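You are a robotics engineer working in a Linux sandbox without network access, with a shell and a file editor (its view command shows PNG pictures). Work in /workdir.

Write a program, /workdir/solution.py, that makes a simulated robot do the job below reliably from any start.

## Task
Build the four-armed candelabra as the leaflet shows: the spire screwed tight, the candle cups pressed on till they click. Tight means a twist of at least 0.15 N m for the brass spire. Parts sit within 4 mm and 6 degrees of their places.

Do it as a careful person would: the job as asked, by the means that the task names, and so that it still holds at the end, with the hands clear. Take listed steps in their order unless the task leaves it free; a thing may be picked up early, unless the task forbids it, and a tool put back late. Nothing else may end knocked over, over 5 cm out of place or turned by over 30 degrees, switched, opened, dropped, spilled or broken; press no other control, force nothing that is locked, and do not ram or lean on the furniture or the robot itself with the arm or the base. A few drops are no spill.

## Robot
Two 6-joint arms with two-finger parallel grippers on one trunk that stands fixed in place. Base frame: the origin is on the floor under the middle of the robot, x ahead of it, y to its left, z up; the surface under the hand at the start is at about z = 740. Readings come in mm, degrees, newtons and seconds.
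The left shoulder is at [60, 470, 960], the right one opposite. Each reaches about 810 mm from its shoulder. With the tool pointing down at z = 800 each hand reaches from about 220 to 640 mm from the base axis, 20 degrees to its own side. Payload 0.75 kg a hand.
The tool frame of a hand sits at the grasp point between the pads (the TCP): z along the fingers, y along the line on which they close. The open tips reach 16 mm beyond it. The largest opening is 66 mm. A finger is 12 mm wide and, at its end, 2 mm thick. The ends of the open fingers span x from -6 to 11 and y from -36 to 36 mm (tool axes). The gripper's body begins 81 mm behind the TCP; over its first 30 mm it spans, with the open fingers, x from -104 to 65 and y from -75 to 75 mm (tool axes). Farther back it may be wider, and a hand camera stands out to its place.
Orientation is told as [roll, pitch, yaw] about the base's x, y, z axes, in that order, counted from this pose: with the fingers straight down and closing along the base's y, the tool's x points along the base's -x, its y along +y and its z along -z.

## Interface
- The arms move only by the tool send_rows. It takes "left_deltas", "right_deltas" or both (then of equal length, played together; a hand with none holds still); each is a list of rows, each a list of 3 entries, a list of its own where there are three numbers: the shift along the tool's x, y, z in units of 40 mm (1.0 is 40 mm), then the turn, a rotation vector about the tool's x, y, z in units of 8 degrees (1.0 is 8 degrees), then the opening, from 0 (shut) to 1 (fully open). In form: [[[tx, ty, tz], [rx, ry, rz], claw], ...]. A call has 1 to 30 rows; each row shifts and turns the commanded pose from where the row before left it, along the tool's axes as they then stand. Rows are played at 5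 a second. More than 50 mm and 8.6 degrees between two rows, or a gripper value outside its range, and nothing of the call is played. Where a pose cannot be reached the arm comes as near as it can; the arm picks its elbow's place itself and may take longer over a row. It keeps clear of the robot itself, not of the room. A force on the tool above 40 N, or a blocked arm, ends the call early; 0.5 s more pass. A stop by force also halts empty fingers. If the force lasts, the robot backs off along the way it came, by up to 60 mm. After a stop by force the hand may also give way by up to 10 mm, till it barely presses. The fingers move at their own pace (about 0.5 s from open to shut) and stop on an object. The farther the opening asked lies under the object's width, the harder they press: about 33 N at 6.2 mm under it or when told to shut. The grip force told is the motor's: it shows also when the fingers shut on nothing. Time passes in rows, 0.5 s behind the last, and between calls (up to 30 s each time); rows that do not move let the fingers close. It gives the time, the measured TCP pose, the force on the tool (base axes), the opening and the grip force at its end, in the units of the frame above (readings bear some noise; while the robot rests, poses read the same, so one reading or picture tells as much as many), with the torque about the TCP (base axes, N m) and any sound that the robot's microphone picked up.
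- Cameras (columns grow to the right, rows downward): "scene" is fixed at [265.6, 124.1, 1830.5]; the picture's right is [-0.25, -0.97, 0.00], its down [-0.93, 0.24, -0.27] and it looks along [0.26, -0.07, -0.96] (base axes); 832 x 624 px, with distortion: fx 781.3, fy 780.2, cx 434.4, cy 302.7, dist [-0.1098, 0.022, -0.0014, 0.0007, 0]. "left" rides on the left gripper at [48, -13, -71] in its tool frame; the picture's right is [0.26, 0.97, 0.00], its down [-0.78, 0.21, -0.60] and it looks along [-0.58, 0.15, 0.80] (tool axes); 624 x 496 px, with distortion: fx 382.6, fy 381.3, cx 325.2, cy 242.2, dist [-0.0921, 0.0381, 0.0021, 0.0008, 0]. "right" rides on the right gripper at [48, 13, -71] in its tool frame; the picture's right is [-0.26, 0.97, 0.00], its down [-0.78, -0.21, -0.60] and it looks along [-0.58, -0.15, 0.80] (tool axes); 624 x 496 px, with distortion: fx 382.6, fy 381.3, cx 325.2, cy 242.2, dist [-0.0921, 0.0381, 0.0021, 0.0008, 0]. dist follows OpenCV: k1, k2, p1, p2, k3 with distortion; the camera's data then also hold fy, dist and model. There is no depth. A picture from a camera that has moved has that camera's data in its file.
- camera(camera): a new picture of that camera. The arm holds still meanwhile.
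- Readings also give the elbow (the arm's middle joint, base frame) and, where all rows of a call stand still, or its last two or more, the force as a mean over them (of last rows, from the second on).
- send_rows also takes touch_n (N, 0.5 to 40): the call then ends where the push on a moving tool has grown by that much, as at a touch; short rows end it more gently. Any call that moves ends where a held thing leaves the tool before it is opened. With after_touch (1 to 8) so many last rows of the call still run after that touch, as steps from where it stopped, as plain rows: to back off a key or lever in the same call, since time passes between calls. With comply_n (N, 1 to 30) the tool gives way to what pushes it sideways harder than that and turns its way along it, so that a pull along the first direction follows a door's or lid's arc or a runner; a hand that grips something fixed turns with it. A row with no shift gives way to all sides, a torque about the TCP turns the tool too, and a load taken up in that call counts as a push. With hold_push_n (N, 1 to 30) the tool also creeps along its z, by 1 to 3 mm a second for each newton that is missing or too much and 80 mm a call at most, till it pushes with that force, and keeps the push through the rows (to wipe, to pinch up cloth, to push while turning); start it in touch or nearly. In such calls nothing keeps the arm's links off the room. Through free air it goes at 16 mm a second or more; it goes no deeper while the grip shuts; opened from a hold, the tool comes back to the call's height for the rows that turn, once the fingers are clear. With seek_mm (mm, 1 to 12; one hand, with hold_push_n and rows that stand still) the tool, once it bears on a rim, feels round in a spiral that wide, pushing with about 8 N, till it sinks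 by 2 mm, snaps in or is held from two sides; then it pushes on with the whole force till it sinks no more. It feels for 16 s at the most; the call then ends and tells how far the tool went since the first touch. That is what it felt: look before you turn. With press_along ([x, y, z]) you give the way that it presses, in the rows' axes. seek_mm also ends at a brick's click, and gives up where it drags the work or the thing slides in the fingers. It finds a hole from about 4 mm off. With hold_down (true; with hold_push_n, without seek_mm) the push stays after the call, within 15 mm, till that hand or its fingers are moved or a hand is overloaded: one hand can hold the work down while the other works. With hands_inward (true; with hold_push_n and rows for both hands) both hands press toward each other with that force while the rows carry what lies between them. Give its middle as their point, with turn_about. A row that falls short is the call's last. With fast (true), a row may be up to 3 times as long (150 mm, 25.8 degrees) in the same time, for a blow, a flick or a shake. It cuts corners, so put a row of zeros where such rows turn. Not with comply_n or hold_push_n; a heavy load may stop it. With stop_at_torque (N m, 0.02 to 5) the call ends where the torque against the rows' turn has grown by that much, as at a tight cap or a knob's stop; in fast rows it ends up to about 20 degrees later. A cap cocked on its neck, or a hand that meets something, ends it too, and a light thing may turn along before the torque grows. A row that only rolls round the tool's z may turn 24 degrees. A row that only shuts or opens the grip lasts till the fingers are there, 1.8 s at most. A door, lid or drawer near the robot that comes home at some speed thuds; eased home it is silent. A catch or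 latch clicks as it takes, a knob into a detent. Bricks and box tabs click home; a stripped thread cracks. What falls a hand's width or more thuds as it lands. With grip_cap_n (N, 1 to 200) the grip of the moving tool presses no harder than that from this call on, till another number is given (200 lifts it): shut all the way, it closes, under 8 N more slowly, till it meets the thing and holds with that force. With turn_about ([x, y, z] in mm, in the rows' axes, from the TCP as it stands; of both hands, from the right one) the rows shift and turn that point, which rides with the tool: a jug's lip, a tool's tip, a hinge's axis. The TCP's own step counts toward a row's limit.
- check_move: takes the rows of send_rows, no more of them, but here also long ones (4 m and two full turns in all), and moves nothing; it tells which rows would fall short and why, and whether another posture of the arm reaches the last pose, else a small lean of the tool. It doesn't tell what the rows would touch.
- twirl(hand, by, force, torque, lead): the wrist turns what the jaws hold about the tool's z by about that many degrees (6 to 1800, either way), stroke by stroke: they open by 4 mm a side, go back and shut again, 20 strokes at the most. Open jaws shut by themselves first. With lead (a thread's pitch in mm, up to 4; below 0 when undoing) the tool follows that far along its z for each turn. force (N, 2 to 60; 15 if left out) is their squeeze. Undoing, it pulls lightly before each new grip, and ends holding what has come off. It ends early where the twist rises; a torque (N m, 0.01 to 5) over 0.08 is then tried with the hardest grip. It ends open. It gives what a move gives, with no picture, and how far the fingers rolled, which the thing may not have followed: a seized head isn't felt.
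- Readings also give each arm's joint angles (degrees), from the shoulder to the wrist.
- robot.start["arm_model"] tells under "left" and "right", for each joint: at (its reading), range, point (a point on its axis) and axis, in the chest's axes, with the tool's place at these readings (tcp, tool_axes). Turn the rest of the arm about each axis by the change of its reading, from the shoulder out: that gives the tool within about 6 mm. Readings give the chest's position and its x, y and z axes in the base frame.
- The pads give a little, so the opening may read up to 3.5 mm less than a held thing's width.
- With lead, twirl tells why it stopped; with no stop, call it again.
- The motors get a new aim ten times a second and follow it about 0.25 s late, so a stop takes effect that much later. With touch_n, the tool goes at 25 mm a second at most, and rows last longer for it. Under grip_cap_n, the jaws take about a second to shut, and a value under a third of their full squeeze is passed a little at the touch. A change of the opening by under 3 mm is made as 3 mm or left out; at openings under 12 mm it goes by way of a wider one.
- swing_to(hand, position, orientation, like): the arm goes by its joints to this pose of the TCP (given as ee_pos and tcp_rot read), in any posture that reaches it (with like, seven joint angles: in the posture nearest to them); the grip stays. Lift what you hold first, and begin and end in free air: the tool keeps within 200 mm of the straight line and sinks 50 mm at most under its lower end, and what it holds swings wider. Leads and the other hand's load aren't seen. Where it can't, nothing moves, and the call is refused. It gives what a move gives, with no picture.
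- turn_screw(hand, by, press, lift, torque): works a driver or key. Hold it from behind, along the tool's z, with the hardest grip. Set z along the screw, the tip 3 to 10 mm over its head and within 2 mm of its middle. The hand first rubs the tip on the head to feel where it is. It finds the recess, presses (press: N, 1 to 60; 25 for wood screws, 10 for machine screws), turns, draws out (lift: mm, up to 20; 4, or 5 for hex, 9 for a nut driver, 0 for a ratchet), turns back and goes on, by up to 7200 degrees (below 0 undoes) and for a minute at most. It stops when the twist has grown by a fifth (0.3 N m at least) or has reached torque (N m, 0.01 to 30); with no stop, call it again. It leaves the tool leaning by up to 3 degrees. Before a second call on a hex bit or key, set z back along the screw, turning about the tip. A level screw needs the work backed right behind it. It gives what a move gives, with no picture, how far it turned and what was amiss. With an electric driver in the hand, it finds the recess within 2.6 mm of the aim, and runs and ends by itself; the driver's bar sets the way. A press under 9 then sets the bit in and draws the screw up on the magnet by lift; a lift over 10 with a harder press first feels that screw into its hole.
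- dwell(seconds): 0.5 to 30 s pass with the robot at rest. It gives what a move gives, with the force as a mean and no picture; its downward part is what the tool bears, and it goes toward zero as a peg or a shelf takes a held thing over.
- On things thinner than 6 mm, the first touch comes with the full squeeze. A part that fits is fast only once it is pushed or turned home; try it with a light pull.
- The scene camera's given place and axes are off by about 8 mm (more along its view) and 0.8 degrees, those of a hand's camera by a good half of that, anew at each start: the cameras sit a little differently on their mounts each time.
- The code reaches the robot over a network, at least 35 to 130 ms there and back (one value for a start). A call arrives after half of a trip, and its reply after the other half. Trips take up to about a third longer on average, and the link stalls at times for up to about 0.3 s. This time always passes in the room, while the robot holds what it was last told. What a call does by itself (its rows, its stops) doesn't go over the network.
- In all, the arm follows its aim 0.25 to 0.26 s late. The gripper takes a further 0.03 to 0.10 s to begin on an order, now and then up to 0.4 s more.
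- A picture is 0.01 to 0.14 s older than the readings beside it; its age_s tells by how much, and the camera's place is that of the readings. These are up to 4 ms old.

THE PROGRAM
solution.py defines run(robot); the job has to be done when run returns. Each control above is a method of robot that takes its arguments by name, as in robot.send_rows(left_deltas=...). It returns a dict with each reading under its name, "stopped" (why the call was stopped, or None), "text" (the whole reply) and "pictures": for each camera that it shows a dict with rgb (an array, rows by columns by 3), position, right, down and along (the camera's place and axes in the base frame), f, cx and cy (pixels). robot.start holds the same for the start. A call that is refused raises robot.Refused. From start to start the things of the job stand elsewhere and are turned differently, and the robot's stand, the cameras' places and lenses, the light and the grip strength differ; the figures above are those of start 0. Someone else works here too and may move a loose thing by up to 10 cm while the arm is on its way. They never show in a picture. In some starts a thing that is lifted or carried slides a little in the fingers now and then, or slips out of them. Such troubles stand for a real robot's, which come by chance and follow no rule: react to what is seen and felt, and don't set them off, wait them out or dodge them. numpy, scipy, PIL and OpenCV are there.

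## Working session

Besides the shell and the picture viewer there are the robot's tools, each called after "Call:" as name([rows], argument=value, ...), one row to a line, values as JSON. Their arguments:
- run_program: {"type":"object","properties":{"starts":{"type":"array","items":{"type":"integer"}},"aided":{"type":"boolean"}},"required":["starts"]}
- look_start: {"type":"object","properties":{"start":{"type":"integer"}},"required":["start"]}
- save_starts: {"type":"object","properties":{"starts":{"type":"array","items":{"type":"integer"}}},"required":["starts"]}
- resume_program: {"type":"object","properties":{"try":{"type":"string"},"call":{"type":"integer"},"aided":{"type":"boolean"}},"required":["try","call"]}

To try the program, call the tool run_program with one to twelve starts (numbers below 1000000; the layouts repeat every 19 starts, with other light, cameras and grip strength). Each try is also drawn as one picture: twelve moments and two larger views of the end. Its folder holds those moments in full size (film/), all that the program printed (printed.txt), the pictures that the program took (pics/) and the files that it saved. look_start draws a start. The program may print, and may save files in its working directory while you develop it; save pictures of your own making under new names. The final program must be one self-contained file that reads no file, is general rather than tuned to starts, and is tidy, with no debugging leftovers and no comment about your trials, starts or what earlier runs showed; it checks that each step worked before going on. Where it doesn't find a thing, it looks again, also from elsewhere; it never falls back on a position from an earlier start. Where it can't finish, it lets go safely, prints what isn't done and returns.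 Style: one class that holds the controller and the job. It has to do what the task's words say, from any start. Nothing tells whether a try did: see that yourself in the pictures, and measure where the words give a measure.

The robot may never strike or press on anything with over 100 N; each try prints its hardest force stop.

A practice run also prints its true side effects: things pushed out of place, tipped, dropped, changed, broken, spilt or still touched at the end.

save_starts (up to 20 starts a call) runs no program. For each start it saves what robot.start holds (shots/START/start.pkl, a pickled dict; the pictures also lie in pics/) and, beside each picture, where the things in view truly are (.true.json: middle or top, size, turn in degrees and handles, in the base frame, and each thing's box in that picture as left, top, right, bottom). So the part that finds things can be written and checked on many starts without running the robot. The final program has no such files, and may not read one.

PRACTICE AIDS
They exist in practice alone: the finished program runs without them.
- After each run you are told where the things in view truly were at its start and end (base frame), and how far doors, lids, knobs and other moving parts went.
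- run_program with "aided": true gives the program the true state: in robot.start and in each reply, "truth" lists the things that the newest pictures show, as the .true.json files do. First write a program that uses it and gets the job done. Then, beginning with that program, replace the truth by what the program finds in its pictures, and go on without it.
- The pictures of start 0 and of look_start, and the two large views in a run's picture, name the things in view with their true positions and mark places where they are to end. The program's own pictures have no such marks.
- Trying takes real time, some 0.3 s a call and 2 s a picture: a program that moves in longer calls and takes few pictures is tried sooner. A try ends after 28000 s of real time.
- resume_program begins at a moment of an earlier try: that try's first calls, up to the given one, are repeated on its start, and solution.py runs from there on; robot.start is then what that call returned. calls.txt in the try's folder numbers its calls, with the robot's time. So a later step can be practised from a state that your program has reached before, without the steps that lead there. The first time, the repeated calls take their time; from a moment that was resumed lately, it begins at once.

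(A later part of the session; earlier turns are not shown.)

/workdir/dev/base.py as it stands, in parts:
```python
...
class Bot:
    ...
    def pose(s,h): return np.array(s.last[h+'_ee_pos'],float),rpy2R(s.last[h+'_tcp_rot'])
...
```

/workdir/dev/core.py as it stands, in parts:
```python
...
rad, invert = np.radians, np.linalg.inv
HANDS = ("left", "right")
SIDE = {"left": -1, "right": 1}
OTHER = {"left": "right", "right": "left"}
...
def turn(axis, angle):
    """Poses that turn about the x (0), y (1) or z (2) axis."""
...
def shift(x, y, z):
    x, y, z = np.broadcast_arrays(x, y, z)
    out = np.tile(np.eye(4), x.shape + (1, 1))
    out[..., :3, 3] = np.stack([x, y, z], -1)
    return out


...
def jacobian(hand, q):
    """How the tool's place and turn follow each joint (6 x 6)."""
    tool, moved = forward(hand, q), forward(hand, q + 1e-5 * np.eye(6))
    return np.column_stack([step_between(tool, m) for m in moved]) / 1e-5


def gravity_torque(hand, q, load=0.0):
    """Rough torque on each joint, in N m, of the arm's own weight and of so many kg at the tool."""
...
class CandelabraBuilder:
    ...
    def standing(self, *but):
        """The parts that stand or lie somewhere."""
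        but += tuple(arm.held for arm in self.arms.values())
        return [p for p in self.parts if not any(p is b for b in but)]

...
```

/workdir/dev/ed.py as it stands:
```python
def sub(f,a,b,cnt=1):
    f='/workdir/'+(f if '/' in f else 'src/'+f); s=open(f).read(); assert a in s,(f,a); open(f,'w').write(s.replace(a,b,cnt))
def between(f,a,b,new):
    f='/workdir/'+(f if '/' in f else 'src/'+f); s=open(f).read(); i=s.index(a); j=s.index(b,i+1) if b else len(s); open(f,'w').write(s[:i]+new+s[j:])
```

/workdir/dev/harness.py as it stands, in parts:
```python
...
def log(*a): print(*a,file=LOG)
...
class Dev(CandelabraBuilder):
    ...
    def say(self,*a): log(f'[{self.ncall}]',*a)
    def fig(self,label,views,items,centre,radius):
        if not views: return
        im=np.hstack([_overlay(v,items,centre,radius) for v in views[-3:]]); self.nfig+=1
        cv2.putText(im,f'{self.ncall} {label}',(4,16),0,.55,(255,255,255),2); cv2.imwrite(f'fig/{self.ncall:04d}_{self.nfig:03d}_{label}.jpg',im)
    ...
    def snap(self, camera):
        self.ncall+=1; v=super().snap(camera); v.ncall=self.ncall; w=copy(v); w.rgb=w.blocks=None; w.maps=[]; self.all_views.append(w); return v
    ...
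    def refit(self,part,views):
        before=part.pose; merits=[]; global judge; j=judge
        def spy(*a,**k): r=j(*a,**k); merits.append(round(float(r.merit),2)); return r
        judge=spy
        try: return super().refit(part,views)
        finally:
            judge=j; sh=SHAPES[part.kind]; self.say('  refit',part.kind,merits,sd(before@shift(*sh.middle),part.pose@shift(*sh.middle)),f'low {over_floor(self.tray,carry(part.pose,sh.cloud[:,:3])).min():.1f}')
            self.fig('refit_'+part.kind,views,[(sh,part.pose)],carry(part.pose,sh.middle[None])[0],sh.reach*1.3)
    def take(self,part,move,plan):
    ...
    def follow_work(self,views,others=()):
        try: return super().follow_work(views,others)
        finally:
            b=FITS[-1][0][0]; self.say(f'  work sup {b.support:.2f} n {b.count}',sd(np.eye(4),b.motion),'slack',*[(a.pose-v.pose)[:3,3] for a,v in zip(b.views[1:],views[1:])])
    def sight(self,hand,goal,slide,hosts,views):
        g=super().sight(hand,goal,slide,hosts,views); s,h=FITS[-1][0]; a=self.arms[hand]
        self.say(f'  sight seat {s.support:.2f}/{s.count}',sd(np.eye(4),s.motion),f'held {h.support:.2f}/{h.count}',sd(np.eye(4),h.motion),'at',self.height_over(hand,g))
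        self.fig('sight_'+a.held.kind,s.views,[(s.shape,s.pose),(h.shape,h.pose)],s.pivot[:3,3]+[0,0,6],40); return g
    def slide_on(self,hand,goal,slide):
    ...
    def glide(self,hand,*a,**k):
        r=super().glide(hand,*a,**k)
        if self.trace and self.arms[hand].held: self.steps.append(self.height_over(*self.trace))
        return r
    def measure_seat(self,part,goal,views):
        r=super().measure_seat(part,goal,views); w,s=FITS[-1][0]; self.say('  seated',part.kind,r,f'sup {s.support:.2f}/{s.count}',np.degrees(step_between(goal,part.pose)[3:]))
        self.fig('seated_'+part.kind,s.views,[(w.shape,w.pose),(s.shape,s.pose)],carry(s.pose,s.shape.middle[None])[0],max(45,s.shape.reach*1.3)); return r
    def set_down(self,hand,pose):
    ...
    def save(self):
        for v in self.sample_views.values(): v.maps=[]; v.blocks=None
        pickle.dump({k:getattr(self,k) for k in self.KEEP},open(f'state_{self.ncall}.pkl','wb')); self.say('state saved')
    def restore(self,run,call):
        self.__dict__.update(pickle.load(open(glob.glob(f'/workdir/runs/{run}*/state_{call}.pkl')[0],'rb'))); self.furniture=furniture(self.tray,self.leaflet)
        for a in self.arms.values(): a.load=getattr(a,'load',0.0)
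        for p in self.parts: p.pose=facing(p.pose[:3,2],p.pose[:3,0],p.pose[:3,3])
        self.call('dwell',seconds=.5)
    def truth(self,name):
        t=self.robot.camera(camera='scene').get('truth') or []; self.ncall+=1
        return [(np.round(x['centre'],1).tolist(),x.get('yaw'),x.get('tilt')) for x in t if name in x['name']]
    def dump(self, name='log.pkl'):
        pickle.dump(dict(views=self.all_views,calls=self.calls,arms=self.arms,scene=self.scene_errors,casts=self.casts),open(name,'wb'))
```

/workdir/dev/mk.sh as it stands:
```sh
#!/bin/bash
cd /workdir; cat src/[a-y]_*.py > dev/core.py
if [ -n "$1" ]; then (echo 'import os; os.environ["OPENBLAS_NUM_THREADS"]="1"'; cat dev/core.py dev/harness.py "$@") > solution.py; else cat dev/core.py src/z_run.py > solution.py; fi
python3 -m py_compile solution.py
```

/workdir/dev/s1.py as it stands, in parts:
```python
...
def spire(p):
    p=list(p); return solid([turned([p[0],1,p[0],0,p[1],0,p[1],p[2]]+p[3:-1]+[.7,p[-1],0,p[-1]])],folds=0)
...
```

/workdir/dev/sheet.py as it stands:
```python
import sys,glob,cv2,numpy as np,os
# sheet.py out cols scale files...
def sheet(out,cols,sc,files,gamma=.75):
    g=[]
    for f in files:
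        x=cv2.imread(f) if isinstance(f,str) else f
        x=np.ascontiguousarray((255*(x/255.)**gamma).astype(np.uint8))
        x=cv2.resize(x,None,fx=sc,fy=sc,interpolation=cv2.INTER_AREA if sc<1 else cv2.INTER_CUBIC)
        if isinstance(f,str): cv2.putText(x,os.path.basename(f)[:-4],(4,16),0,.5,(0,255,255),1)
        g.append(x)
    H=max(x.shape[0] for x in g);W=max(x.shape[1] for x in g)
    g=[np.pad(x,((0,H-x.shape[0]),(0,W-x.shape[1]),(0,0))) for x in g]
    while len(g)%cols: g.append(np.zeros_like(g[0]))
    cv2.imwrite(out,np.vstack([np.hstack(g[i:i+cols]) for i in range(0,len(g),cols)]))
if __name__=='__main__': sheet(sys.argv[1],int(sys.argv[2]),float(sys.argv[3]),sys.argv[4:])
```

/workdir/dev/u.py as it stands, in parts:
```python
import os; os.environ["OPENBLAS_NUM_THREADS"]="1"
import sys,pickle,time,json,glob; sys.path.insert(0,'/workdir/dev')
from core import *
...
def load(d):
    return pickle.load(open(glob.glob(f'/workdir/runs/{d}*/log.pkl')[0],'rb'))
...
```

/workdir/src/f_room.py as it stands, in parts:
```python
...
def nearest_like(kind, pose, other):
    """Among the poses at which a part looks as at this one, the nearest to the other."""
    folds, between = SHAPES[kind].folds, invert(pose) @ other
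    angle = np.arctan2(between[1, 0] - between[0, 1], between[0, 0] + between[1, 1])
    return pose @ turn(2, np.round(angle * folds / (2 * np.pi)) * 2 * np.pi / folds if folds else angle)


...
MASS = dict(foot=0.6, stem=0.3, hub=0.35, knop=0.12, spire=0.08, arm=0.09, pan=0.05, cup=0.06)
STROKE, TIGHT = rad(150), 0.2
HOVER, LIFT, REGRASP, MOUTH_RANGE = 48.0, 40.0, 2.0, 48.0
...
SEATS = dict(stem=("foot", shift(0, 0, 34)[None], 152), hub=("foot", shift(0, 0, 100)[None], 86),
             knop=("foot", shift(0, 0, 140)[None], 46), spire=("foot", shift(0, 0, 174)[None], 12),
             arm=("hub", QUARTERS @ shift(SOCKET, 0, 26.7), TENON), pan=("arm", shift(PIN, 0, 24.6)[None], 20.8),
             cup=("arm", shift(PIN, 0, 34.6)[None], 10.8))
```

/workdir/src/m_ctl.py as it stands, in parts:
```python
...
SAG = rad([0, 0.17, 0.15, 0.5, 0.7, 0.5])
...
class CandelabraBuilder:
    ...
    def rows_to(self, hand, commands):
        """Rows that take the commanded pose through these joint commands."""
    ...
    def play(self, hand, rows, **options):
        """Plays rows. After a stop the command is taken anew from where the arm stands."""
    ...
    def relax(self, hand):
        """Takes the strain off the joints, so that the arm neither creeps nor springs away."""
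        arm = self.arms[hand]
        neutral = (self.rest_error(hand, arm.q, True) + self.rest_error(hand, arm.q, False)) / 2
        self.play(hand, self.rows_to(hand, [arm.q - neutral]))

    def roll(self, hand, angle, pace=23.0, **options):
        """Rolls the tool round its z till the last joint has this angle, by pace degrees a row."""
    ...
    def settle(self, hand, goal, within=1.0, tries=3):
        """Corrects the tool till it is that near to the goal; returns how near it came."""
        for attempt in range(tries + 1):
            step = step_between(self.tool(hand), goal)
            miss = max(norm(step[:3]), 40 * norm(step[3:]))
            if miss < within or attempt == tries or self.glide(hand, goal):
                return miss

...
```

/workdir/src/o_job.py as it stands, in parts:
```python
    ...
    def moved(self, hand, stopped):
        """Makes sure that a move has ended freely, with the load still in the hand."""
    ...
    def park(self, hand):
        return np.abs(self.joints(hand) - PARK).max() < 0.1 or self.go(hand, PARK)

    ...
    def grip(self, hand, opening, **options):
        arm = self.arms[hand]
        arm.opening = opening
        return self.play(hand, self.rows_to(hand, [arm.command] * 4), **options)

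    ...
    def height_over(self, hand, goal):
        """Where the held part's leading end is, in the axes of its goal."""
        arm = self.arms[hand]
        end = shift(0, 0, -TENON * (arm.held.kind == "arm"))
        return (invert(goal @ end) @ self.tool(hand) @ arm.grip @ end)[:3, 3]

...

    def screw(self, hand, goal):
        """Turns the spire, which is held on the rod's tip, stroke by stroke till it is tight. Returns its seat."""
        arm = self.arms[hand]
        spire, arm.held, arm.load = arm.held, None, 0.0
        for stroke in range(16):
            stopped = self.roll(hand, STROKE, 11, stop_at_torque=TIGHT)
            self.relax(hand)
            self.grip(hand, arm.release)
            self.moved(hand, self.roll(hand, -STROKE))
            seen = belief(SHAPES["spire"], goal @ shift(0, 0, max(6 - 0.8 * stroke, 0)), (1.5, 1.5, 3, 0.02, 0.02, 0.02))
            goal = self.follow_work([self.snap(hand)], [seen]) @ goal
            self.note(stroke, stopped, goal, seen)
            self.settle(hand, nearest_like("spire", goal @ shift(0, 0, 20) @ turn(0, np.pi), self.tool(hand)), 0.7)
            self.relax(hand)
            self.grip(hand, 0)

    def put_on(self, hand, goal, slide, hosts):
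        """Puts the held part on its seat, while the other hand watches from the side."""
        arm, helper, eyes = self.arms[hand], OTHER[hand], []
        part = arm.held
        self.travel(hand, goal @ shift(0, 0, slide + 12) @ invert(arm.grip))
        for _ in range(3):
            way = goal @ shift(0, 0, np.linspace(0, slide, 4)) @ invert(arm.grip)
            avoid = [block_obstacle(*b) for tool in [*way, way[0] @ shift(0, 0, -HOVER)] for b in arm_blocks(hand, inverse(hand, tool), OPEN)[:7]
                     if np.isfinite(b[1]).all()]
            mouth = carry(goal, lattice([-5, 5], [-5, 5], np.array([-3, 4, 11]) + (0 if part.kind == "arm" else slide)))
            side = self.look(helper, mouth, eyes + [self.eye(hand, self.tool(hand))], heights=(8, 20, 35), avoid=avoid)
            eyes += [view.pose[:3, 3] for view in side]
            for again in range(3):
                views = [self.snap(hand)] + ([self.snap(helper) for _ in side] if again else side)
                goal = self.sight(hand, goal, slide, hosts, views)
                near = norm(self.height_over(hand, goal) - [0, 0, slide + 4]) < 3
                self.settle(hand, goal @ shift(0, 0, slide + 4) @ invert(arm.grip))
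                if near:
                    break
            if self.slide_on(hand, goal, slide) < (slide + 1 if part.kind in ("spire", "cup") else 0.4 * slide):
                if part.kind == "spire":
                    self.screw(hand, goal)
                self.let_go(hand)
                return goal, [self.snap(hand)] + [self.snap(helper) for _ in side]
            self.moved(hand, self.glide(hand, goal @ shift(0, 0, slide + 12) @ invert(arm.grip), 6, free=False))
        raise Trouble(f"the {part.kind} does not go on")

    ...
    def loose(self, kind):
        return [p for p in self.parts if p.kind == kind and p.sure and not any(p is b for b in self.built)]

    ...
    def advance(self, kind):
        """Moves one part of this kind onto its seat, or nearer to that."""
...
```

```bash
cd /workdir && grep -v '^  File\|^    ' runs/024*/log.txt | cut -c1-200
```

```text
[317]   work sup 0.25 n 309 [-0.1 -0.1  0.1][ 0.   0.  -0.1] slack
[323] shut [ 0.5  1.  19.9] -150.3 err -0.27 [3.63, 5.98, 0.44] [0.09, 0.03, -0.02] 22.4 30.2 [([330.0, 12.0, 943.0], 2.0, 0)]
[325] pre [ 0.8  0.6 19.9] -125.7 err -0.7 [1.5, 1.6, -0.13] [0.29, 0.01, 0.12] 22.4 30.0 [([330.0, 12.0, 943.0], -22.0, 0)]
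[327] step [ 0.7  0.4 19.9] -120.9 err -0.9 [1.46, 1.24, 0.39] [0.27, -0.05, 0.11] 22.4 30.2 [([330.0, 12.0, 943.0], -27.0, 0)]
[329] step [ 0.7  0.4 19.9] -116.8 err -0.85 [0.75, 0.55, -0.13] [0.27, -0.05, 0.13] 22.4 30.1 [([330.0, 12.0, 943.0], -31.0, 0)]
[331] step [ 0.7  0.3 19.9] -112.8 err -0.85 [0.99, 1.35, -0.1] [0.3, -0.08, 0.09] 22.4 29.6 [([330.0, 12.0, 943.0], -35.0, 0)]
[333] step [ 0.7  0.2 19.9] -108.7 err -0.74 [1.74, 2.36, 0.08] [0.25, -0.02, 0.15] 22.4 30.4 [([330.0, 12.0, 943.0], -39.0, 0)]
[335] step [ 0.6  0.1 19.9] -104.8 err -0.84 [-7.07, -13.15, -1.71] [0.35, -0.11, 0.12] 22.4 30.2 [([330.0, 12.0, 943.0], -43.0, 0)]
[337] step [ 0.6 -0.1 19.8] -100.7 err -0.7 [6.04, 9.9, 3.07] [0.33, -0.15, 0.16] 22.4 30.2 [([330.0, 12.0, 943.0], -47.0, 0)]
[339] step [ 0.7 -0.3 19.9] -96.6 err -0.64 [-7.64, -15.01, -3.15] [0.33, -0.09, 0.16] 22.4 30.0 [([330.0, 12.0, 943.0], -51.0, 0)]
[341] step [ 0.6 -0.3 19.8] -93.3 err -1.3 [-3.52, -7.55, -0.23] [0.14, -0.27, 0.24] 22.4 29.5 [([330.0, 12.0, 943.0], -55.0, 0)]
[343] step [ 0.7 -0.4 19.8] -89.0 err -1.0 [-3.68, -8.19, 0.07] [0.16, -0.2, 0.24] 22.4 30.0 [([330.0, 12.0, 943.0], -59.0, 0)]
[345] step [ 0.7 -0.3 19.8] -85.1 err -1.06 [5.32, 9.29, 3.91] [-0.33, 0.17, 0.26] 22.4 29.9 [([330.0, 12.0, 943.0], -63.0, 0)]
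[347] step [ 0.5 -0.5 19.8] -81.1 err -1.1 [-5.01, -10.56, -1.46] [0.19, -0.27, 0.33] 22.4 30.3 [([330.0, 12.0, 943.0], -67.0, 0)]
[349] step [ 0.5 -0.6 19.8] -77.2 err -1.2 [3.24, 4.16, 1.22] [-0.25, 0.14, 0.36] 22.4 30.0 [([330.0, 12.0, 943.0], -70.0, 0)]
[351] step [ 0.5 -0.7 19.8] -73.4 err -1.4 [3.7, 5.13, 1.46] [-0.13, 0.04, 0.34] 22.4 29.8 [([330.0, 12.0, 943.0], -74.0, 0)]
[353] step [ 0.3 -0.6 19.8] -69.4 err -1.45 [3.56, 4.98, 1.4] [-0.13, 0.07, 0.31] 22.8 29.4 [([330.0, 12.0, 943.0], -74.0, 0)]
[355] step [ 0.2 -0.7 19.7] -65.0 err -0.97 [3.24, 5.51, 1.45] [0.13, 0.05, 0.27] 22.4 30.1 [([330.0, 12.0, 943.0], -74.0, 0)]
[357] step [-0.  -0.3 19.7] -61.1 err -1.07 [6.61, 11.44, 4.51] [-0.22, 0.11, 0.19] 22.4 29.9 [([330.0, 12.0, 943.0], -74.0, 0)]
[361]   work sup 0.31 n 326 [-0.3  0.6 -0. ][ 0.1 -0.1 -0.3] slack
[367] shut [-3.2  0.7 19.5] -99.7 err -0.19 [6.57, 11.74, 4.41] [-0.25, 0.25, 0.0] 22.8 29.5 [([330.0, 12.0, 943.0], -74.0, 0)]
[369] step [-3.2  0.7 19.5] -98.0 err -1.49 [5.3, 8.07, 2.43] [-0.22, 0.07, 0.34] 22.8 30.0 [([330.0, 12.0, 943.0], -76.0, 0)]
[371] step [-3.   0.8 19.5] -94.9 err -1.4 [7.05, 11.48, 4.15] [-0.24, 0.15, 0.36] 22.8 29.9 [([330.0, 12.0, 943.0], -78.0, 0)]
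[373] step [-3.   0.9 19.5] -92.1 err -1.6 [6.6, 11.23, 3.75] [-0.27, 0.07, 0.38] 22.8 30.6 [([330.0, 12.0, 943.0], -79.0, 0)]
[375] step [-2.9  1.1 19.4] -88.8 err -1.3 [8.03, 13.45, 4.42] [-0.27, 0.07, 0.32] 22.8 30.2 [([330.0, 12.0, 943.0], -79.0, 0)]
[377] step [-3.1  0.8 19.6] -85.8 err -1.23 [-7.51, -14.57, -2.01] [0.23, -0.08, 0.29] 23.1 30.1 [([330.0, 11.0, 943.0], -80.0, 0)]
[379] step [-2.9  1.  19.5] -82.8 err -1.23 [4.12, 6.46, 1.47] [-0.21, 0.07, 0.33] 23.1 30.2 [([330.0, 11.0, 943.0], -80.0, 0)]
[381] step [-3.2  1.4 19.4] -79.9 err -1.34 [-6.22, -12.1, -1.06] [0.12, -0.13, 0.26] 22.8 30.3 [([330.0, 11.0, 943.0], -80.0, 0)]
[383] step [-2.9  1.5 19.4] -76.5 err -0.94 [1.61, 2.19, 1.36] [0.2, -0.05, 0.23] 22.8 30.2 [([330.0, 11.0, 943.0], -80.0, 0)]
[386] open [-2.9  1.7 20.4] -76.4 err -0.22 [-3.68, -6.51, -3.05] [0.08, -0.12, -0.04] 37.7 0.0 [([330.0, 11.0, 943.0], -80.0, 0)]
[386] state saved
[386] t=158 cpu=1
```

```bash
cd /workdir && cat > dev/k3.py <<'E'
from u import *
np.set_printoptions(precision=3)
def rows(run,hs=HANDS):
    out=[]
    L=pickle.load(open(run,'rb'))
    for c in L['calls']:
        if len(c)!=5: continue
        n,ctl,a,r,arms=c
        if r['stopped'] or ctl=='twirl': break
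        for h in hs:
            q,cmd=arms[h]
            if np.abs(q-cmd).max()>rad(7) or r.get(h+'_mean force') is None: continue
            J=jacobian(h,q); w=np.r_[np.array(r[h+'_mean force'])/1000,r[h+'_ft_torque']]
            out.append(np.r_[np.degrees(q-cmd),J.T@w,gravity_torque(h,q),h=='left'])
    return np.array(out)
def reg(name,D):
    s=[]
    for j in range(6):
        y=D[:,j]; X=np.c_[D[:,6+j],D[:,12+j]*(j>0),D[:,18],1-D[:,18]]; w=np.ones(len(y))
        for _ in range(10):
            c=np.linalg.lstsq(X*w[:,None],y*w,rcond=None)[0]; e=y-X@c; w=1/np.hypot(1,e/.15)
        s.append(f'{c[0]:.2f}/{c[1]:.2f}({np.median(np.abs(e)):.2f})')
    print(name,len(D),*s)
reg('7',np.vstack([rows(f) for f in sorted(glob.glob('runs/01[5789]*/log.pkl')+glob.glob('runs/02[12]*/log.pkl'))]))
for f in sorted(glob.glob('runs/01[0-4]*/log.pkl'))[:8]:
    try: reg(f,rows(f))
    except Exception as e: print(f,e)
E
python3 dev/k3.py; ls runs
```

```text
7 596 0.24/0.00(0.19) 0.25/0.05(0.11) 0.15/0.24(0.12) 0.10/1.04(0.13) 0.01/0.74(0.09) 2.37/0.64(0.10)
runs/010_start19/log.pkl too many indices for array: array is 1-dimensional, but 2 were indexed
runs/010_start20/log.pkl too many indices for array: array is 1-dimensional, but 2 were indexed
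runs/010_start21/log.pkl too many indices for array: array is 1-dimensional, but 2 were indexed
runs/010_start22/log.pkl too many indices for array: array is 1-dimensional, but 2 were indexed
runs/010_start23/log.pkl too many indices for array: array is 1-dimensional, but 2 were indexed
runs/010_start24/log.pkl too many indices for array: array is 1-dimensional, but 2 were indexed
runs/010_start25/log.pkl too many indices for array: array is 1-dimensional, but 2 were indexed
runs/010_start26/log.pkl too many indices for array: array is 1-dimensional, but 2 were indexed
002_start1
003_start0
004_start6
005_start6
006_start6
007_start0
007_start1
007_start2
008_start3
009_start6
010_start19
010_start20
010_start21
010_start22
010_start23
010_start24
010_start25
010_start26
010_start27
010_start28
011_start29
011_start30
011_start31
011_start32
011_start33
011_start34
011_start35
011_start36
011_start37
012_start7
013_start7
013_start8
014_start8
015_start7
016_start7
017_start7
018_start7
019_start7
020_start7
021_start7
022_start7
023_start7
024_start7
```

```bash
cd /workdir && cat > dev/k4.py <<'E'
from u import *
np.set_printoptions(precision=2)
def show(run,h,ns):
    L=load(run)
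    for n,ctl,a,r,arms in L['calls']:
        if n in ns:
            q,cmd=arms[h]; J=jacobian(h,q); w=np.r_[np.array(r.get(h+'_mean force') or r[h+'_wrist_force'])/1000,r[h+'_ft_torque']]
            print(run,n,'err',np.degrees(q-cmd-SAG*gravity_torque(h,q)),'tau',J.T@w,'g',gravity_torque(h,q))
show('015','right',[49,50,51,52]); show('017','right',[50,51,53,54,55,56,57]); show('021','right',[307,308,309,310,316,317,243,258]); show('024','right',[335,337,339,341,345])
E
python3 dev/k4.py
```

```text
015 49 err [ 0.24 -0.86  0.56  0.42  0.01 -0.53] tau [-1.09 -1.23  0.81  0.53  1.35 -0.04] g [ 0.    7.44  2.7   0.4  -0.42  0.  ]
015 50 err [ 0.3  -1.06  1.08  0.08 -0.04  0.71] tau [-1.33 -1.36  1.08  0.81  1.58  0.14] g [ 0.    7.59  2.75  0.39 -0.42  0.  ]
015 51 err [ 0.37 -0.92  0.91  0.05  0.12  0.5 ] tau [-1.   -1.58  1.5   0.87  1.61  0.12] g [ 0.    7.6   2.75  0.39 -0.42  0.  ]
015 52 err [ 0.31  4.32  1.07  1.02 -0.65  1.04] tau [ 2.58 13.92  4.44  1.98 -5.26  0.41] g [ 0.    7.54  2.79  0.4  -0.39  0.  ]
017 50 err [-0.44 -0.63  0.67  0.16  0.36 -0.31] tau [ 0.74 -1.37  1.22 -0.44  1.25 -0.  ] g [ 0.    7.72  2.64 -0.31 -0.35 -0.  ]
017 51 err [-0.39 -0.62  0.64  0.16  0.41 -0.32] tau [-0.04 -1.27  1.11 -0.42  0.8  -0.  ] g [ 0.    7.72  2.64 -0.31 -0.35 -0.  ]
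017 53 err [-1.4  -0.78  0.43  0.13  0.02 -0.15] tau [-1.67 -2.27  0.33  0.08  0.26  0.02] g [ 0.    7.07  2.27 -0.2  -0.47 -0.  ]
017 54 err [-1.76 -0.56  0.89  0.29 -0.36  0.28] tau [-2.   -0.26  2.13 -0.28 -0.15  0.05] g [ 0.    7.11  2.29 -0.19 -0.47 -0.  ]
017 55 err [ 0.    0.01 -0.01 -0.04 -0.02 -0.01] tau [ 0.05 -0.68 -1.11  0.27  0.05  0.  ] g [ 0.    7.11  2.29 -0.19 -0.47 -0.  ]
017 56 err [ 0.   -0.    0.01 -0.05 -0.02 -0.01] tau [-0.15  0.78 -0.29  0.1  -0.35 -0.02] g [ 0.    7.1   2.29 -0.19 -0.47 -0.  ]
017 57 err [ 0.29  0.85 -0.28  0.24  0.07  0.23] tau [-0.65  2.15 -0.84  0.48 -1.05  0.13] g [ 0.    6.52  2.18 -0.2  -0.47 -0.  ]
021 243 err [ 0.18 -1.6   1.76  0.08 -0.96 -0.48] tau [ 0.3   1.93  3.89  0.07  3.22 -0.05] g [ 0.    8.39  3.42 -0.01 -0.05  0.  ]
021 258 err [-0.36  0.41  0.28 -0.01 -0.35 -0.06] tau [-0.28 -1.55 -4.36 -0.18 -3.97  0.12] g [ 0.    8.4   3.42 -0.01 -0.05  0.  ]
021 307 err [-3.1  -1.26 -0.91 -1.35 -0.06  0.45] tau [-4.12 -4.12 -1.5  -1.35  0.84  0.07] g [ 0.    8.41  3.42 -0.01 -0.05  0.  ]
021 308 err [-2.84 -1.16 -0.87 -1.22 -0.44  0.49] tau [-3.8  -5.47 -3.95 -1.28 -1.05  0.15] g [ 0.    8.42  3.42 -0.01 -0.04  0.  ]
021 309 err [-0.62 -0.39 -0.61 -0.31  0.78 -0.18] tau [-0.96 -1.82  0.17 -0.45  1.23 -0.09] g [ 0.    8.54  3.5   0.01  0.03 -0.  ]
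021 310 err [ 0.15 -0.24 -0.3   0.03 -0.13 -0.48] tau [ 0.28 -1.37 -1.43 -0.08 -0.65 -0.13] g [ 0.    8.45  3.41  0.03 -0.06 -0.  ]
021 316 err [0.97 1.11 0.91 0.24 0.28 0.22] tau [1.31 3.41 2.49 0.5  0.7  0.12] g [ 0.    8.41  3.42 -0.03 -0.05  0.  ]
021 317 err [0.64 1.08 0.07 0.15 0.46 0.2 ] tau [ 0.73  1.68  0.43  0.23 -0.48  0.09] g [ 0.    8.41  3.42 -0.03 -0.04 -0.  ]
```

```bash
cd /workdir && python3 - <<'E'
import sys; sys.path.insert(0,'/workdir/dev')
from ed import *
between('o_job.py',"    def screw(self","    def put_on",'''    def twist(self, hand):
        """The torque that is read against a clockwise roll of the tool, friction included."""
        return -np.dot(self.reply[hand + "_ft_torque"], self.tool(hand)[:3, 2])

    def screw(self, hand, spire):
        """Turns the spire, which the hand holds on the rod's tip, stroke by stroke till it is tight.

        Long strokes run it down till the twist rises. Short ones then tighten it as far as the pads hold."""
        arm, friction, snug, firm, height = self.arms[hand], [], False, 0, THREAD
        self.park(OTHER[hand])
        for stroke in range(24):
            start, twists = SIDE[hand] * arm.q[5], []
            for step in range(1, 5) if snug else ():
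                self.roll(hand, start + rad(3.5) * step)
                twists.append(self.twist(hand) - np.mean(friction))
            snug = np.mean(twists[1:]) > TIGHT / 2 if snug else bool(self.roll(hand, STROKE, 11, stop_at_torque=0.12))
            firm += bool(twists) and np.sort(twists)[-2] > TIGHT + 0.02
            height = max(0, height - (SIDE[hand] * arm.q[5] - start) / (2 * np.pi) * PITCH)
            self.note(stroke, snug, twists, height)
            self.relax(hand)
            self.grip(hand, SPIRE_OPENING)
            self.moved(hand, self.roll(hand, rad(7) * (stroke % 3) - STROKE))
            friction.append(-self.twist(hand))
            spire.pose = self.built[0].pose @ SEATS["spire"][1][0] @ shift(0, 0, height)
            self.follow_work([self.snap(hand)])
            tool = nearest_like("spire", spire.pose @ shift(0, 0, 19.5 - height) @ turn(0, np.pi), self.tool(hand))
            if firm == 3:
                break
            self.settle(hand, tool @ shift(-2 * snug, 0, 0), 0.7)
            self.relax(hand)
            self.grip(hand, 0)
        self.grip(hand, SPIRE_OPENING)
        self.moved(hand, self.glide(hand, tool @ shift(0, 0, -HOVER - 12), 7, free=False))
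        return firm > 0

    def press(self, hand, goal):
        """Presses the held cup down, harder and harder, till it clicks; tells whether it did."""
        arm = self.arms[hand]
        for force in (10, 18, 26, 30):
            down = -self.tool(hand)[:3, :3].T @ goal[:3, 2]
            self.play(hand, self.rows_to(hand, [arm.command] * 12), hold_push_n=force, press_along=down.tolist())
            self.note(force, self.height_over(hand, goal), self.reply["text"])
            if "click" in self.reply["text"]:
                return True
        return False

''')
sub('f_room.py',"STROKE, TIGHT = rad(150), 0.2","STROKE, TIGHT, THREAD, PITCH, SPIRE_OPENING = rad(160), 0.15, 6.0, 1.0, 38.0")
sub('o_job.py','''                if part.kind == "spire":
                    self.screw(hand, goal)
''','''                if part.kind == "cup":
                    self.press(hand, goal)
''')
sub('dev/harness.py',"    def truth(self","""    def note(self,*a): self.say('   ',*[np.round(x,2) if isinstance(x,(list,float)) else [l for l in x.split('\\n') if not l.startswith(('left_','right_','chest','time','right joints','left joints'))] if isinstance(x,str) else x for x in a])
    sets=None
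    def keep(self,kind,pose,views,tag):
        if self.sets is not None:
            vs=[copy(v) for v in views]
            for v in vs: v.maps=[]
            self.sets.append((kind,pose,vs,tag,self.ncall,[(p.kind,p.pose) for p in self.standing()]))
    def truth(self""")
sub('dev/harness.py',"            self.fig('refit_'","            self.keep(part.kind,part.pose,views,'refit'); self.fig('refit_'")
sub('dev/harness.py',"        self.fig('sight_'","        self.keep(a.held.kind,h.pose,s.views,'sight'); self.fig('sight_'")
sub('dev/harness.py',"        self.fig('seated_'","        self.keep(part.kind,s.pose,s.views,'seated'); self.fig('seated_'")
sub('dev/harness.py',"    def dump(self, name='log.pkl'):\n","    def dump(self, name='log.pkl'):\n        if self.sets: pickle.dump(self.sets,open('sets.pkl','wb'))\n")
E
cat > dev/exp7.py <<'E'
def run(robot):
    b=Dev(robot); b.sets=[]
    try:
        b.restore('024',386); h='right'
        b.glide(h,b.tool(h)@shift(0,0,-60)); s=b.loose('spire')[0]; s.pose=b.built[0].pose@shift(0,0,174); b.built.append(s)
        for kind in ('arm',):
            for i in range(12):
                if sum(p.kind==kind for p in b.built)==4: break
                b.advance(kind); b.save()
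    except Exception: log(traceback.format_exc())
    finally: b.say(f't={time.time()-b.t0:.0f} cpu={time.process_time():.0f}'); b.dump()
E
dev/mk.sh dev/exp7.py
```

```text
(no output)
```

Call:
resume_program(try="024_start7", call=386, aided=true)

```text
start 7: the program ran to its end; ended at 898 s after 178 calls; force stops 0; side effects: none; picture: runs/025_start7/film.png
truly, at the start (base frame, mm): candelabra foot middle [507.0, -108.0, 845.0], turned 171.0 degrees; baluster stem middle [441.0, 325.0, 773.0], turned -162.0 degrees; four-way hub middle [606.0, 181.0, 772.0], turned -45.0 degrees; copper knop middle [540.0, 77.0, 769.0], turned -91.0 degrees; scroll arm middle [507.0, 269.0, 781.0], turned 79.0 degrees; drip pan middle [451.0, -244.0, 765.0], turned -90.0 degrees; scroll arm middle [614.0, 312.0, 757.0], turned 72.0 degrees; drip pan middle [451.0, -334.0, 765.0], turned -90.0 degrees; scroll arm middle [483.0, 54.0, 760.0], turned 160.0 degrees; drip pan middle [536.0, -244.0, 765.0], turned -90.0 degrees; scroll arm middle [402.0, 128.0, 755.0], turned -12.0 degrees; drip pan middle [536.0, -334.0, 765.0], turned -90.0 degrees; brass spire middle [613.0, -97.0, 763.0], turned 74.0 degrees; candle cup middle [613.0, 21.0, 765.0], turned 146.0 degrees; candle cup middle [596.0, -311.0, 765.0], turned 114.0 degrees; candle cup middle [573.0, -428.0, 758.0], turned -104.0 degrees
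truly, at the end (base frame, mm): candelabra foot middle [330.0, 11.0, 833.0], turned 176.0 degrees; baluster stem middle [330.0, 10.0, 807.0], turned 174.0 degrees; four-way hub middle [330.0, 11.0, 860.0], turned -91.0 degrees; copper knop middle [331.0, 10.0, 897.0], turned -135.0 degrees; scroll arm middle [264.0, 12.0, 875.0], turned 179.0 degrees; drip pan middle [451.0, -244.0, 765.0], turned -90.0 degrees; scroll arm middle [332.0, 77.0, 875.0], turned 89.0 degrees; drip pan middle [451.0, -334.0, 765.0], turned -90.0 degrees; scroll arm middle [328.0, -55.0, 875.0], turned -91.0 degrees; drip pan middle [536.0, -244.0, 765.0], turned -90.0 degrees; scroll arm middle [396.0, 9.0, 875.0], turned -1.0 degrees; drip pan middle [536.0, -334.0, 765.0], turned -90.0 degrees; brass spire middle [330.0, 11.0, 943.0], turned -79.0 degrees; candle cup middle [613.0, 21.0, 765.0], turned 147.0 degrees; candle cup middle [596.0, -311.0, 765.0], turned 115.0 degrees; candle cup middle [573.0, -428.0, 758.0], turned -109.0 degrees
```

```bash
cd /workdir && grep -v '^  File\|^    ' runs/025*/log.txt | cut -c1-260
```

```text
[388] take arm [513.  32. 758.] left tilt 12 70 w 16.0 score -1.5 rest t=7
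[393]   refit arm [0.78, 0.78, 0.82] [-0.6  0.7  0.5][ 0.5 -0.3  0.2] low 2.6
[396]   gripped 13.9
[398]   rose 40.9 [0.21, 0.24, -6.63]   held gap 13.9 F 29.7 sup 0.36 n 99 [-0.8  0.1 -0. ][-1.1 -0.3 -0.8]
[402]   sight seat 0.30/169 [0.3 0.1 0.2][ 0.  -0.   0.1] held 0.38/418 [-0.3  0.2  0.8][ 0.3  1.7 -0.1] at [-0.2  1.4 32.9]
[405]   sight seat 0.28/155 [0.2 0.1 0.1][ 0.  -0.   0.1] held 0.39/419 [-0.4  0.3  0.7][ 0.8 -0.7  0.5] at [ 0.8 -0.7 25.5]
[411]   slide 22.0 [ 2.3  0.4 26.9] [ 0.7 -0.6 17.9] [-0.2 -0.6  8.5] [-0.2 -0.6 -0.6]
[416] state saved
[416] take arm [521. 272. 783.] left tilt 20 20 w 17.0 score 0.5 seat t=50
[421]   refit arm [0.59, 0.6, 0.73] [ 0.4  0.3 -1.9][-0.3  3.7 -0.2] low 12.1
[423]   refit arm [0.57, 0.56, 0.7] [-0.1  0.1 -0. ][-0.3  0.  -0.1] low 12.1
[426]   gripped 15.6
[428]   rose 38.5 [-0.33, -0.23, -6.55]   held gap 15.6 F 29.5 sup 0.28 n 110 [ 0.6 -0.   0. ][ 0.3 -0.8  0.5]
[432]   work sup 0.30 n 278 [0.1 0.7 0.4][-0.1 -0.  -0.4] slack [-0.1  0.6  0.4]
[432]   sight seat 0.25/195 [ 0.1 -0.4  0.1][-0.   0.  -0.2] held 0.27/382 [-0.8  0.4  0.8][-0.9  0.5 -0.6] at [ 4.3 -1.4 34.1]
[435]   work sup 0.32 n 263 [ 0.2 -0.  -0.2][-0.  -0.  -0.2] slack [0.  0.7 0.4]
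[435]   sight seat 0.29/186 [0.5 0.  0.1][ 0.1 -0.1 -0.1] held 0.29/381 [-0.4  0.3  0.3][ 0.2 -0.1  0.1] at [ 0.4 -0.5 25.4]
[438]   slide 22.0 [ 0.4 -0.5 25.4] [-0.1  0.5 15.3] [0.3 0.5 4.2] [ 1.   0.7 -1.5]
[443]   work sup 0.31 n 265 [ 0.  -0.  -0.1][-0.  0. -0.] slack [0.1 0.9 0.4]
[443]   seated arm [ 0.5  0.7 -0.1] sup 0.31/422 [ 1.6 -0.4 -0.2]
[443] state saved
[443] take arm [368. 148. 746.] left tilt 11 80 w 15.3 score 0.3 seat t=89
[448]   refit arm [0.71, 0.72, 0.59] [0.2 0.  0.5][ 0.9 -0.4  0.4] low 2.4
[451]   gripped 14.3
[453]   rose 40.5 [-0.38, -0.07, -6.57]   held gap 14.3 F 30.0 sup 0.30 n 117 [-0.2  0.1 -0.5][-1.1 -0.9 -0.7]
[457]   work sup 0.33 n 309 [-0.8 -1.1 -0.2][ 0.1 -0.1  0.1] slack [-0.9  0.5  0.4]
[457]   sight seat 0.25/222 [0.3 0.  0.3][-0.  -0.1  0.2] held 0.31/407 [-0.1  0.5  0.2][0.6 0.9 0.4] at [-1.3 -0.4 32. ]
[461]   work sup 0.31 n 301 [0.3 0.5 0.1][0.  0.  0.1] slack [-0.6  1.   0.4]
[461]   sight seat 0.25/216 [ 0.2 -0.1  0.1][-0.1  0.   0. ] held 0.31/391 [-0.4  0.3  0.5][0.4 0.6 0. ] at [ 0.3  0.1 25.6]
[465]   slide 22.0 [-0.4 -0.7 26.2] [ 0.  -0.4 19.2] [-0.1 -0.1 10.2] [-0.2 -0.9  1.8]
[470]   work sup 0.29 n 360 [ 0.6 -0.5  0.4][ 0.1  0.  -0.4] slack [-0.3  0.3  0.9]
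[470]   seated arm [-0.6  0.5 -0.6] sup 0.31/376 [-0.7  1.2 -1.3]
[470] state saved
[470] take arm [494. 235. 773.] left tilt 24 1 w 16.9 score 0.0 seat t=130
[475]   refit arm [0.76, 0.78, 0.84] [-0.   0.  -0.6][-0.4  0.7 -0.6] low 1.2
[479]   gripped 15.3
[481]   rose 38.0 [-0.34, 0.62, -6.58]   held gap 15.3 F 30.3 sup 0.33 n 54 [ 0.8  0.2 -0. ][-0.6  0.9 -0.2]
[486]   work sup 0.26 n 302 [-0.2 -0.2 -0.4][-0.1 -0.   0.2] slack [-0.8 -0.   0.4]
[486]   sight seat 0.25/238 [ 0.4  0.5 -0. ][-0.2 -0.  -0.2] held 0.36/291 [-0.2 -0.1  0.4][1.1 0.  0.4] at [-2.3  1.2 35.5]
[489]   work sup 0.26 n 296 [ 0.1  0.  -0.3][-0. -0.  0.] slack [-0.7 -0.   0.4]
[489]   sight seat 0.24/225 [ 0.4  0.4 -0. ][-0.1  0.  -0.2] held 0.37/292 [-0.1 -0.   0.2][ 0.2 -0.1  0.2] at [-0.5  0.1 25.9]
[500]   slide 22.0 [-0.5  0.1 25.9] [-0.5  0.2 16.8] [-0.7 -0.   9.9] [1.2 1.3 5.1] [1.6 1.5 4. ] [ 1.5 -0.1  3.5] [1.  2.  4.4] [0.8 0.3 4.1] [0.3 0.8 4.2] [0.6 1.7 3.6] [0.1 2.6 4.3] [-0.3 -0.4  1.8]
[505]   work sup 0.27 n 317 [-0.7 -0.6  0.4][-0.  -0.   0.8] slack [-1.2  0.   0.7]
[505]   seated arm [-0.4 -1.4 -0.4] sup 0.32/381 [-1.1 -1.4  1.8]
[505] state saved
[505] take arm [592. 283. 761.] left tilt 4 80 w 15.5 score -1.4 rest t=207
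[510]   refit arm [0.76, 0.76, 0.79] [-0.2  0.1 -0.7][ 0.3 -0.3  0.7] low 1.3
[513]   gripped 13.9
[515]   rose 39.7 [4.49, -0.53, -5.75]   held gap 13.9 F 30.1 sup 0.29 n 75 [-2.1 -0.  -0.4][-0.1 -1.4 -0.2]
[519]   sight seat 0.28/239 [-0.5  0.4  0.5][-0.3  0.2  0.1] held 0.38/371 [ 0.4  0.3 -0.1][-0.5  1.1 -0.6] at [-1.3 -0.8 31.5]
[523]   sight seat 0.28/229 [-0.4 -0.   0.5][-0.4  0.2  0.1] held 0.40/377 [ 0.1  0.  -0.1][-0.1  0.  -0.1] at [ 0.2 -0.3 25.2]
[526]   slide 22.0 [ 0.2 -0.3 25.2] [-0.3 -0.1 16.4] [-0.3  0.1  6.9] [ 0.4  0.1 -1.8]
[531] state saved
[531] take arm [520. 273. 782.] left tilt 10 10 w 16.2 score 0.6 seat t=264
[538]   refit arm [0.71, 0.71, 0.85] [ 1.4  0.3 -1.6][ 1.2  3.3 -0.7] low 11.6
[540]   refit arm [0.69, 0.68, 0.97] [-0.2 -0.5  0.3][0.3 0.1 0.9] low 11.9
[544]   gripped 14.3
[546]   rose 38.6 [1.09, 0.11, -6.53]   held gap 14.3 F 29.6 sup 0.35 n 89 [-0.6  0.3 -0.6][-0.  -2.  -0.6]
[550]   work sup 0.32 n 312 [-0.8  0.3 -0.5][0.  0.  0.1] slack [-0.5  1.   0.7]
[550]   sight seat 0.28/270 [-0.1 -0.3  0.3][-0.  -0.1 -0. ] held 0.38/325 [0.  0.2 0.1][ 0.7 -0.3  0.4] at [-0.4 -0.1 31.6]
[554]   work sup 0.31 n 308 [-0.2 -0.1 -0.2][-0. -0.  0.] slack [-0.5  1.   0.7]
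[554]   sight seat 0.28/262 [-0.2 -0.5  0.2][ 0.1 -0.1  0. ] held 0.38/325 [-0.1  0.1  0.1][0.1 0.2 0. ] at [-0.2  0.3 24.9]
[559]   slide 22.0 [ 0.2 -0.1 26.3] [-0.5 -0.8 18.1] [-0.3 -0.6 10.1] [-0.2 -0.8  1.5]
[564]   work sup 0.31 n 304 [-0.4 -0.2  0.1][ 0.   0.  -0.1] slack [-1.2  0.7  0.7]
[564]   seated arm [-0.3 -0.4  0.5] sup 0.40/420 [-2.  -0.4 -0.2]
[564] state saved
[564] t=325 cpu=18
```

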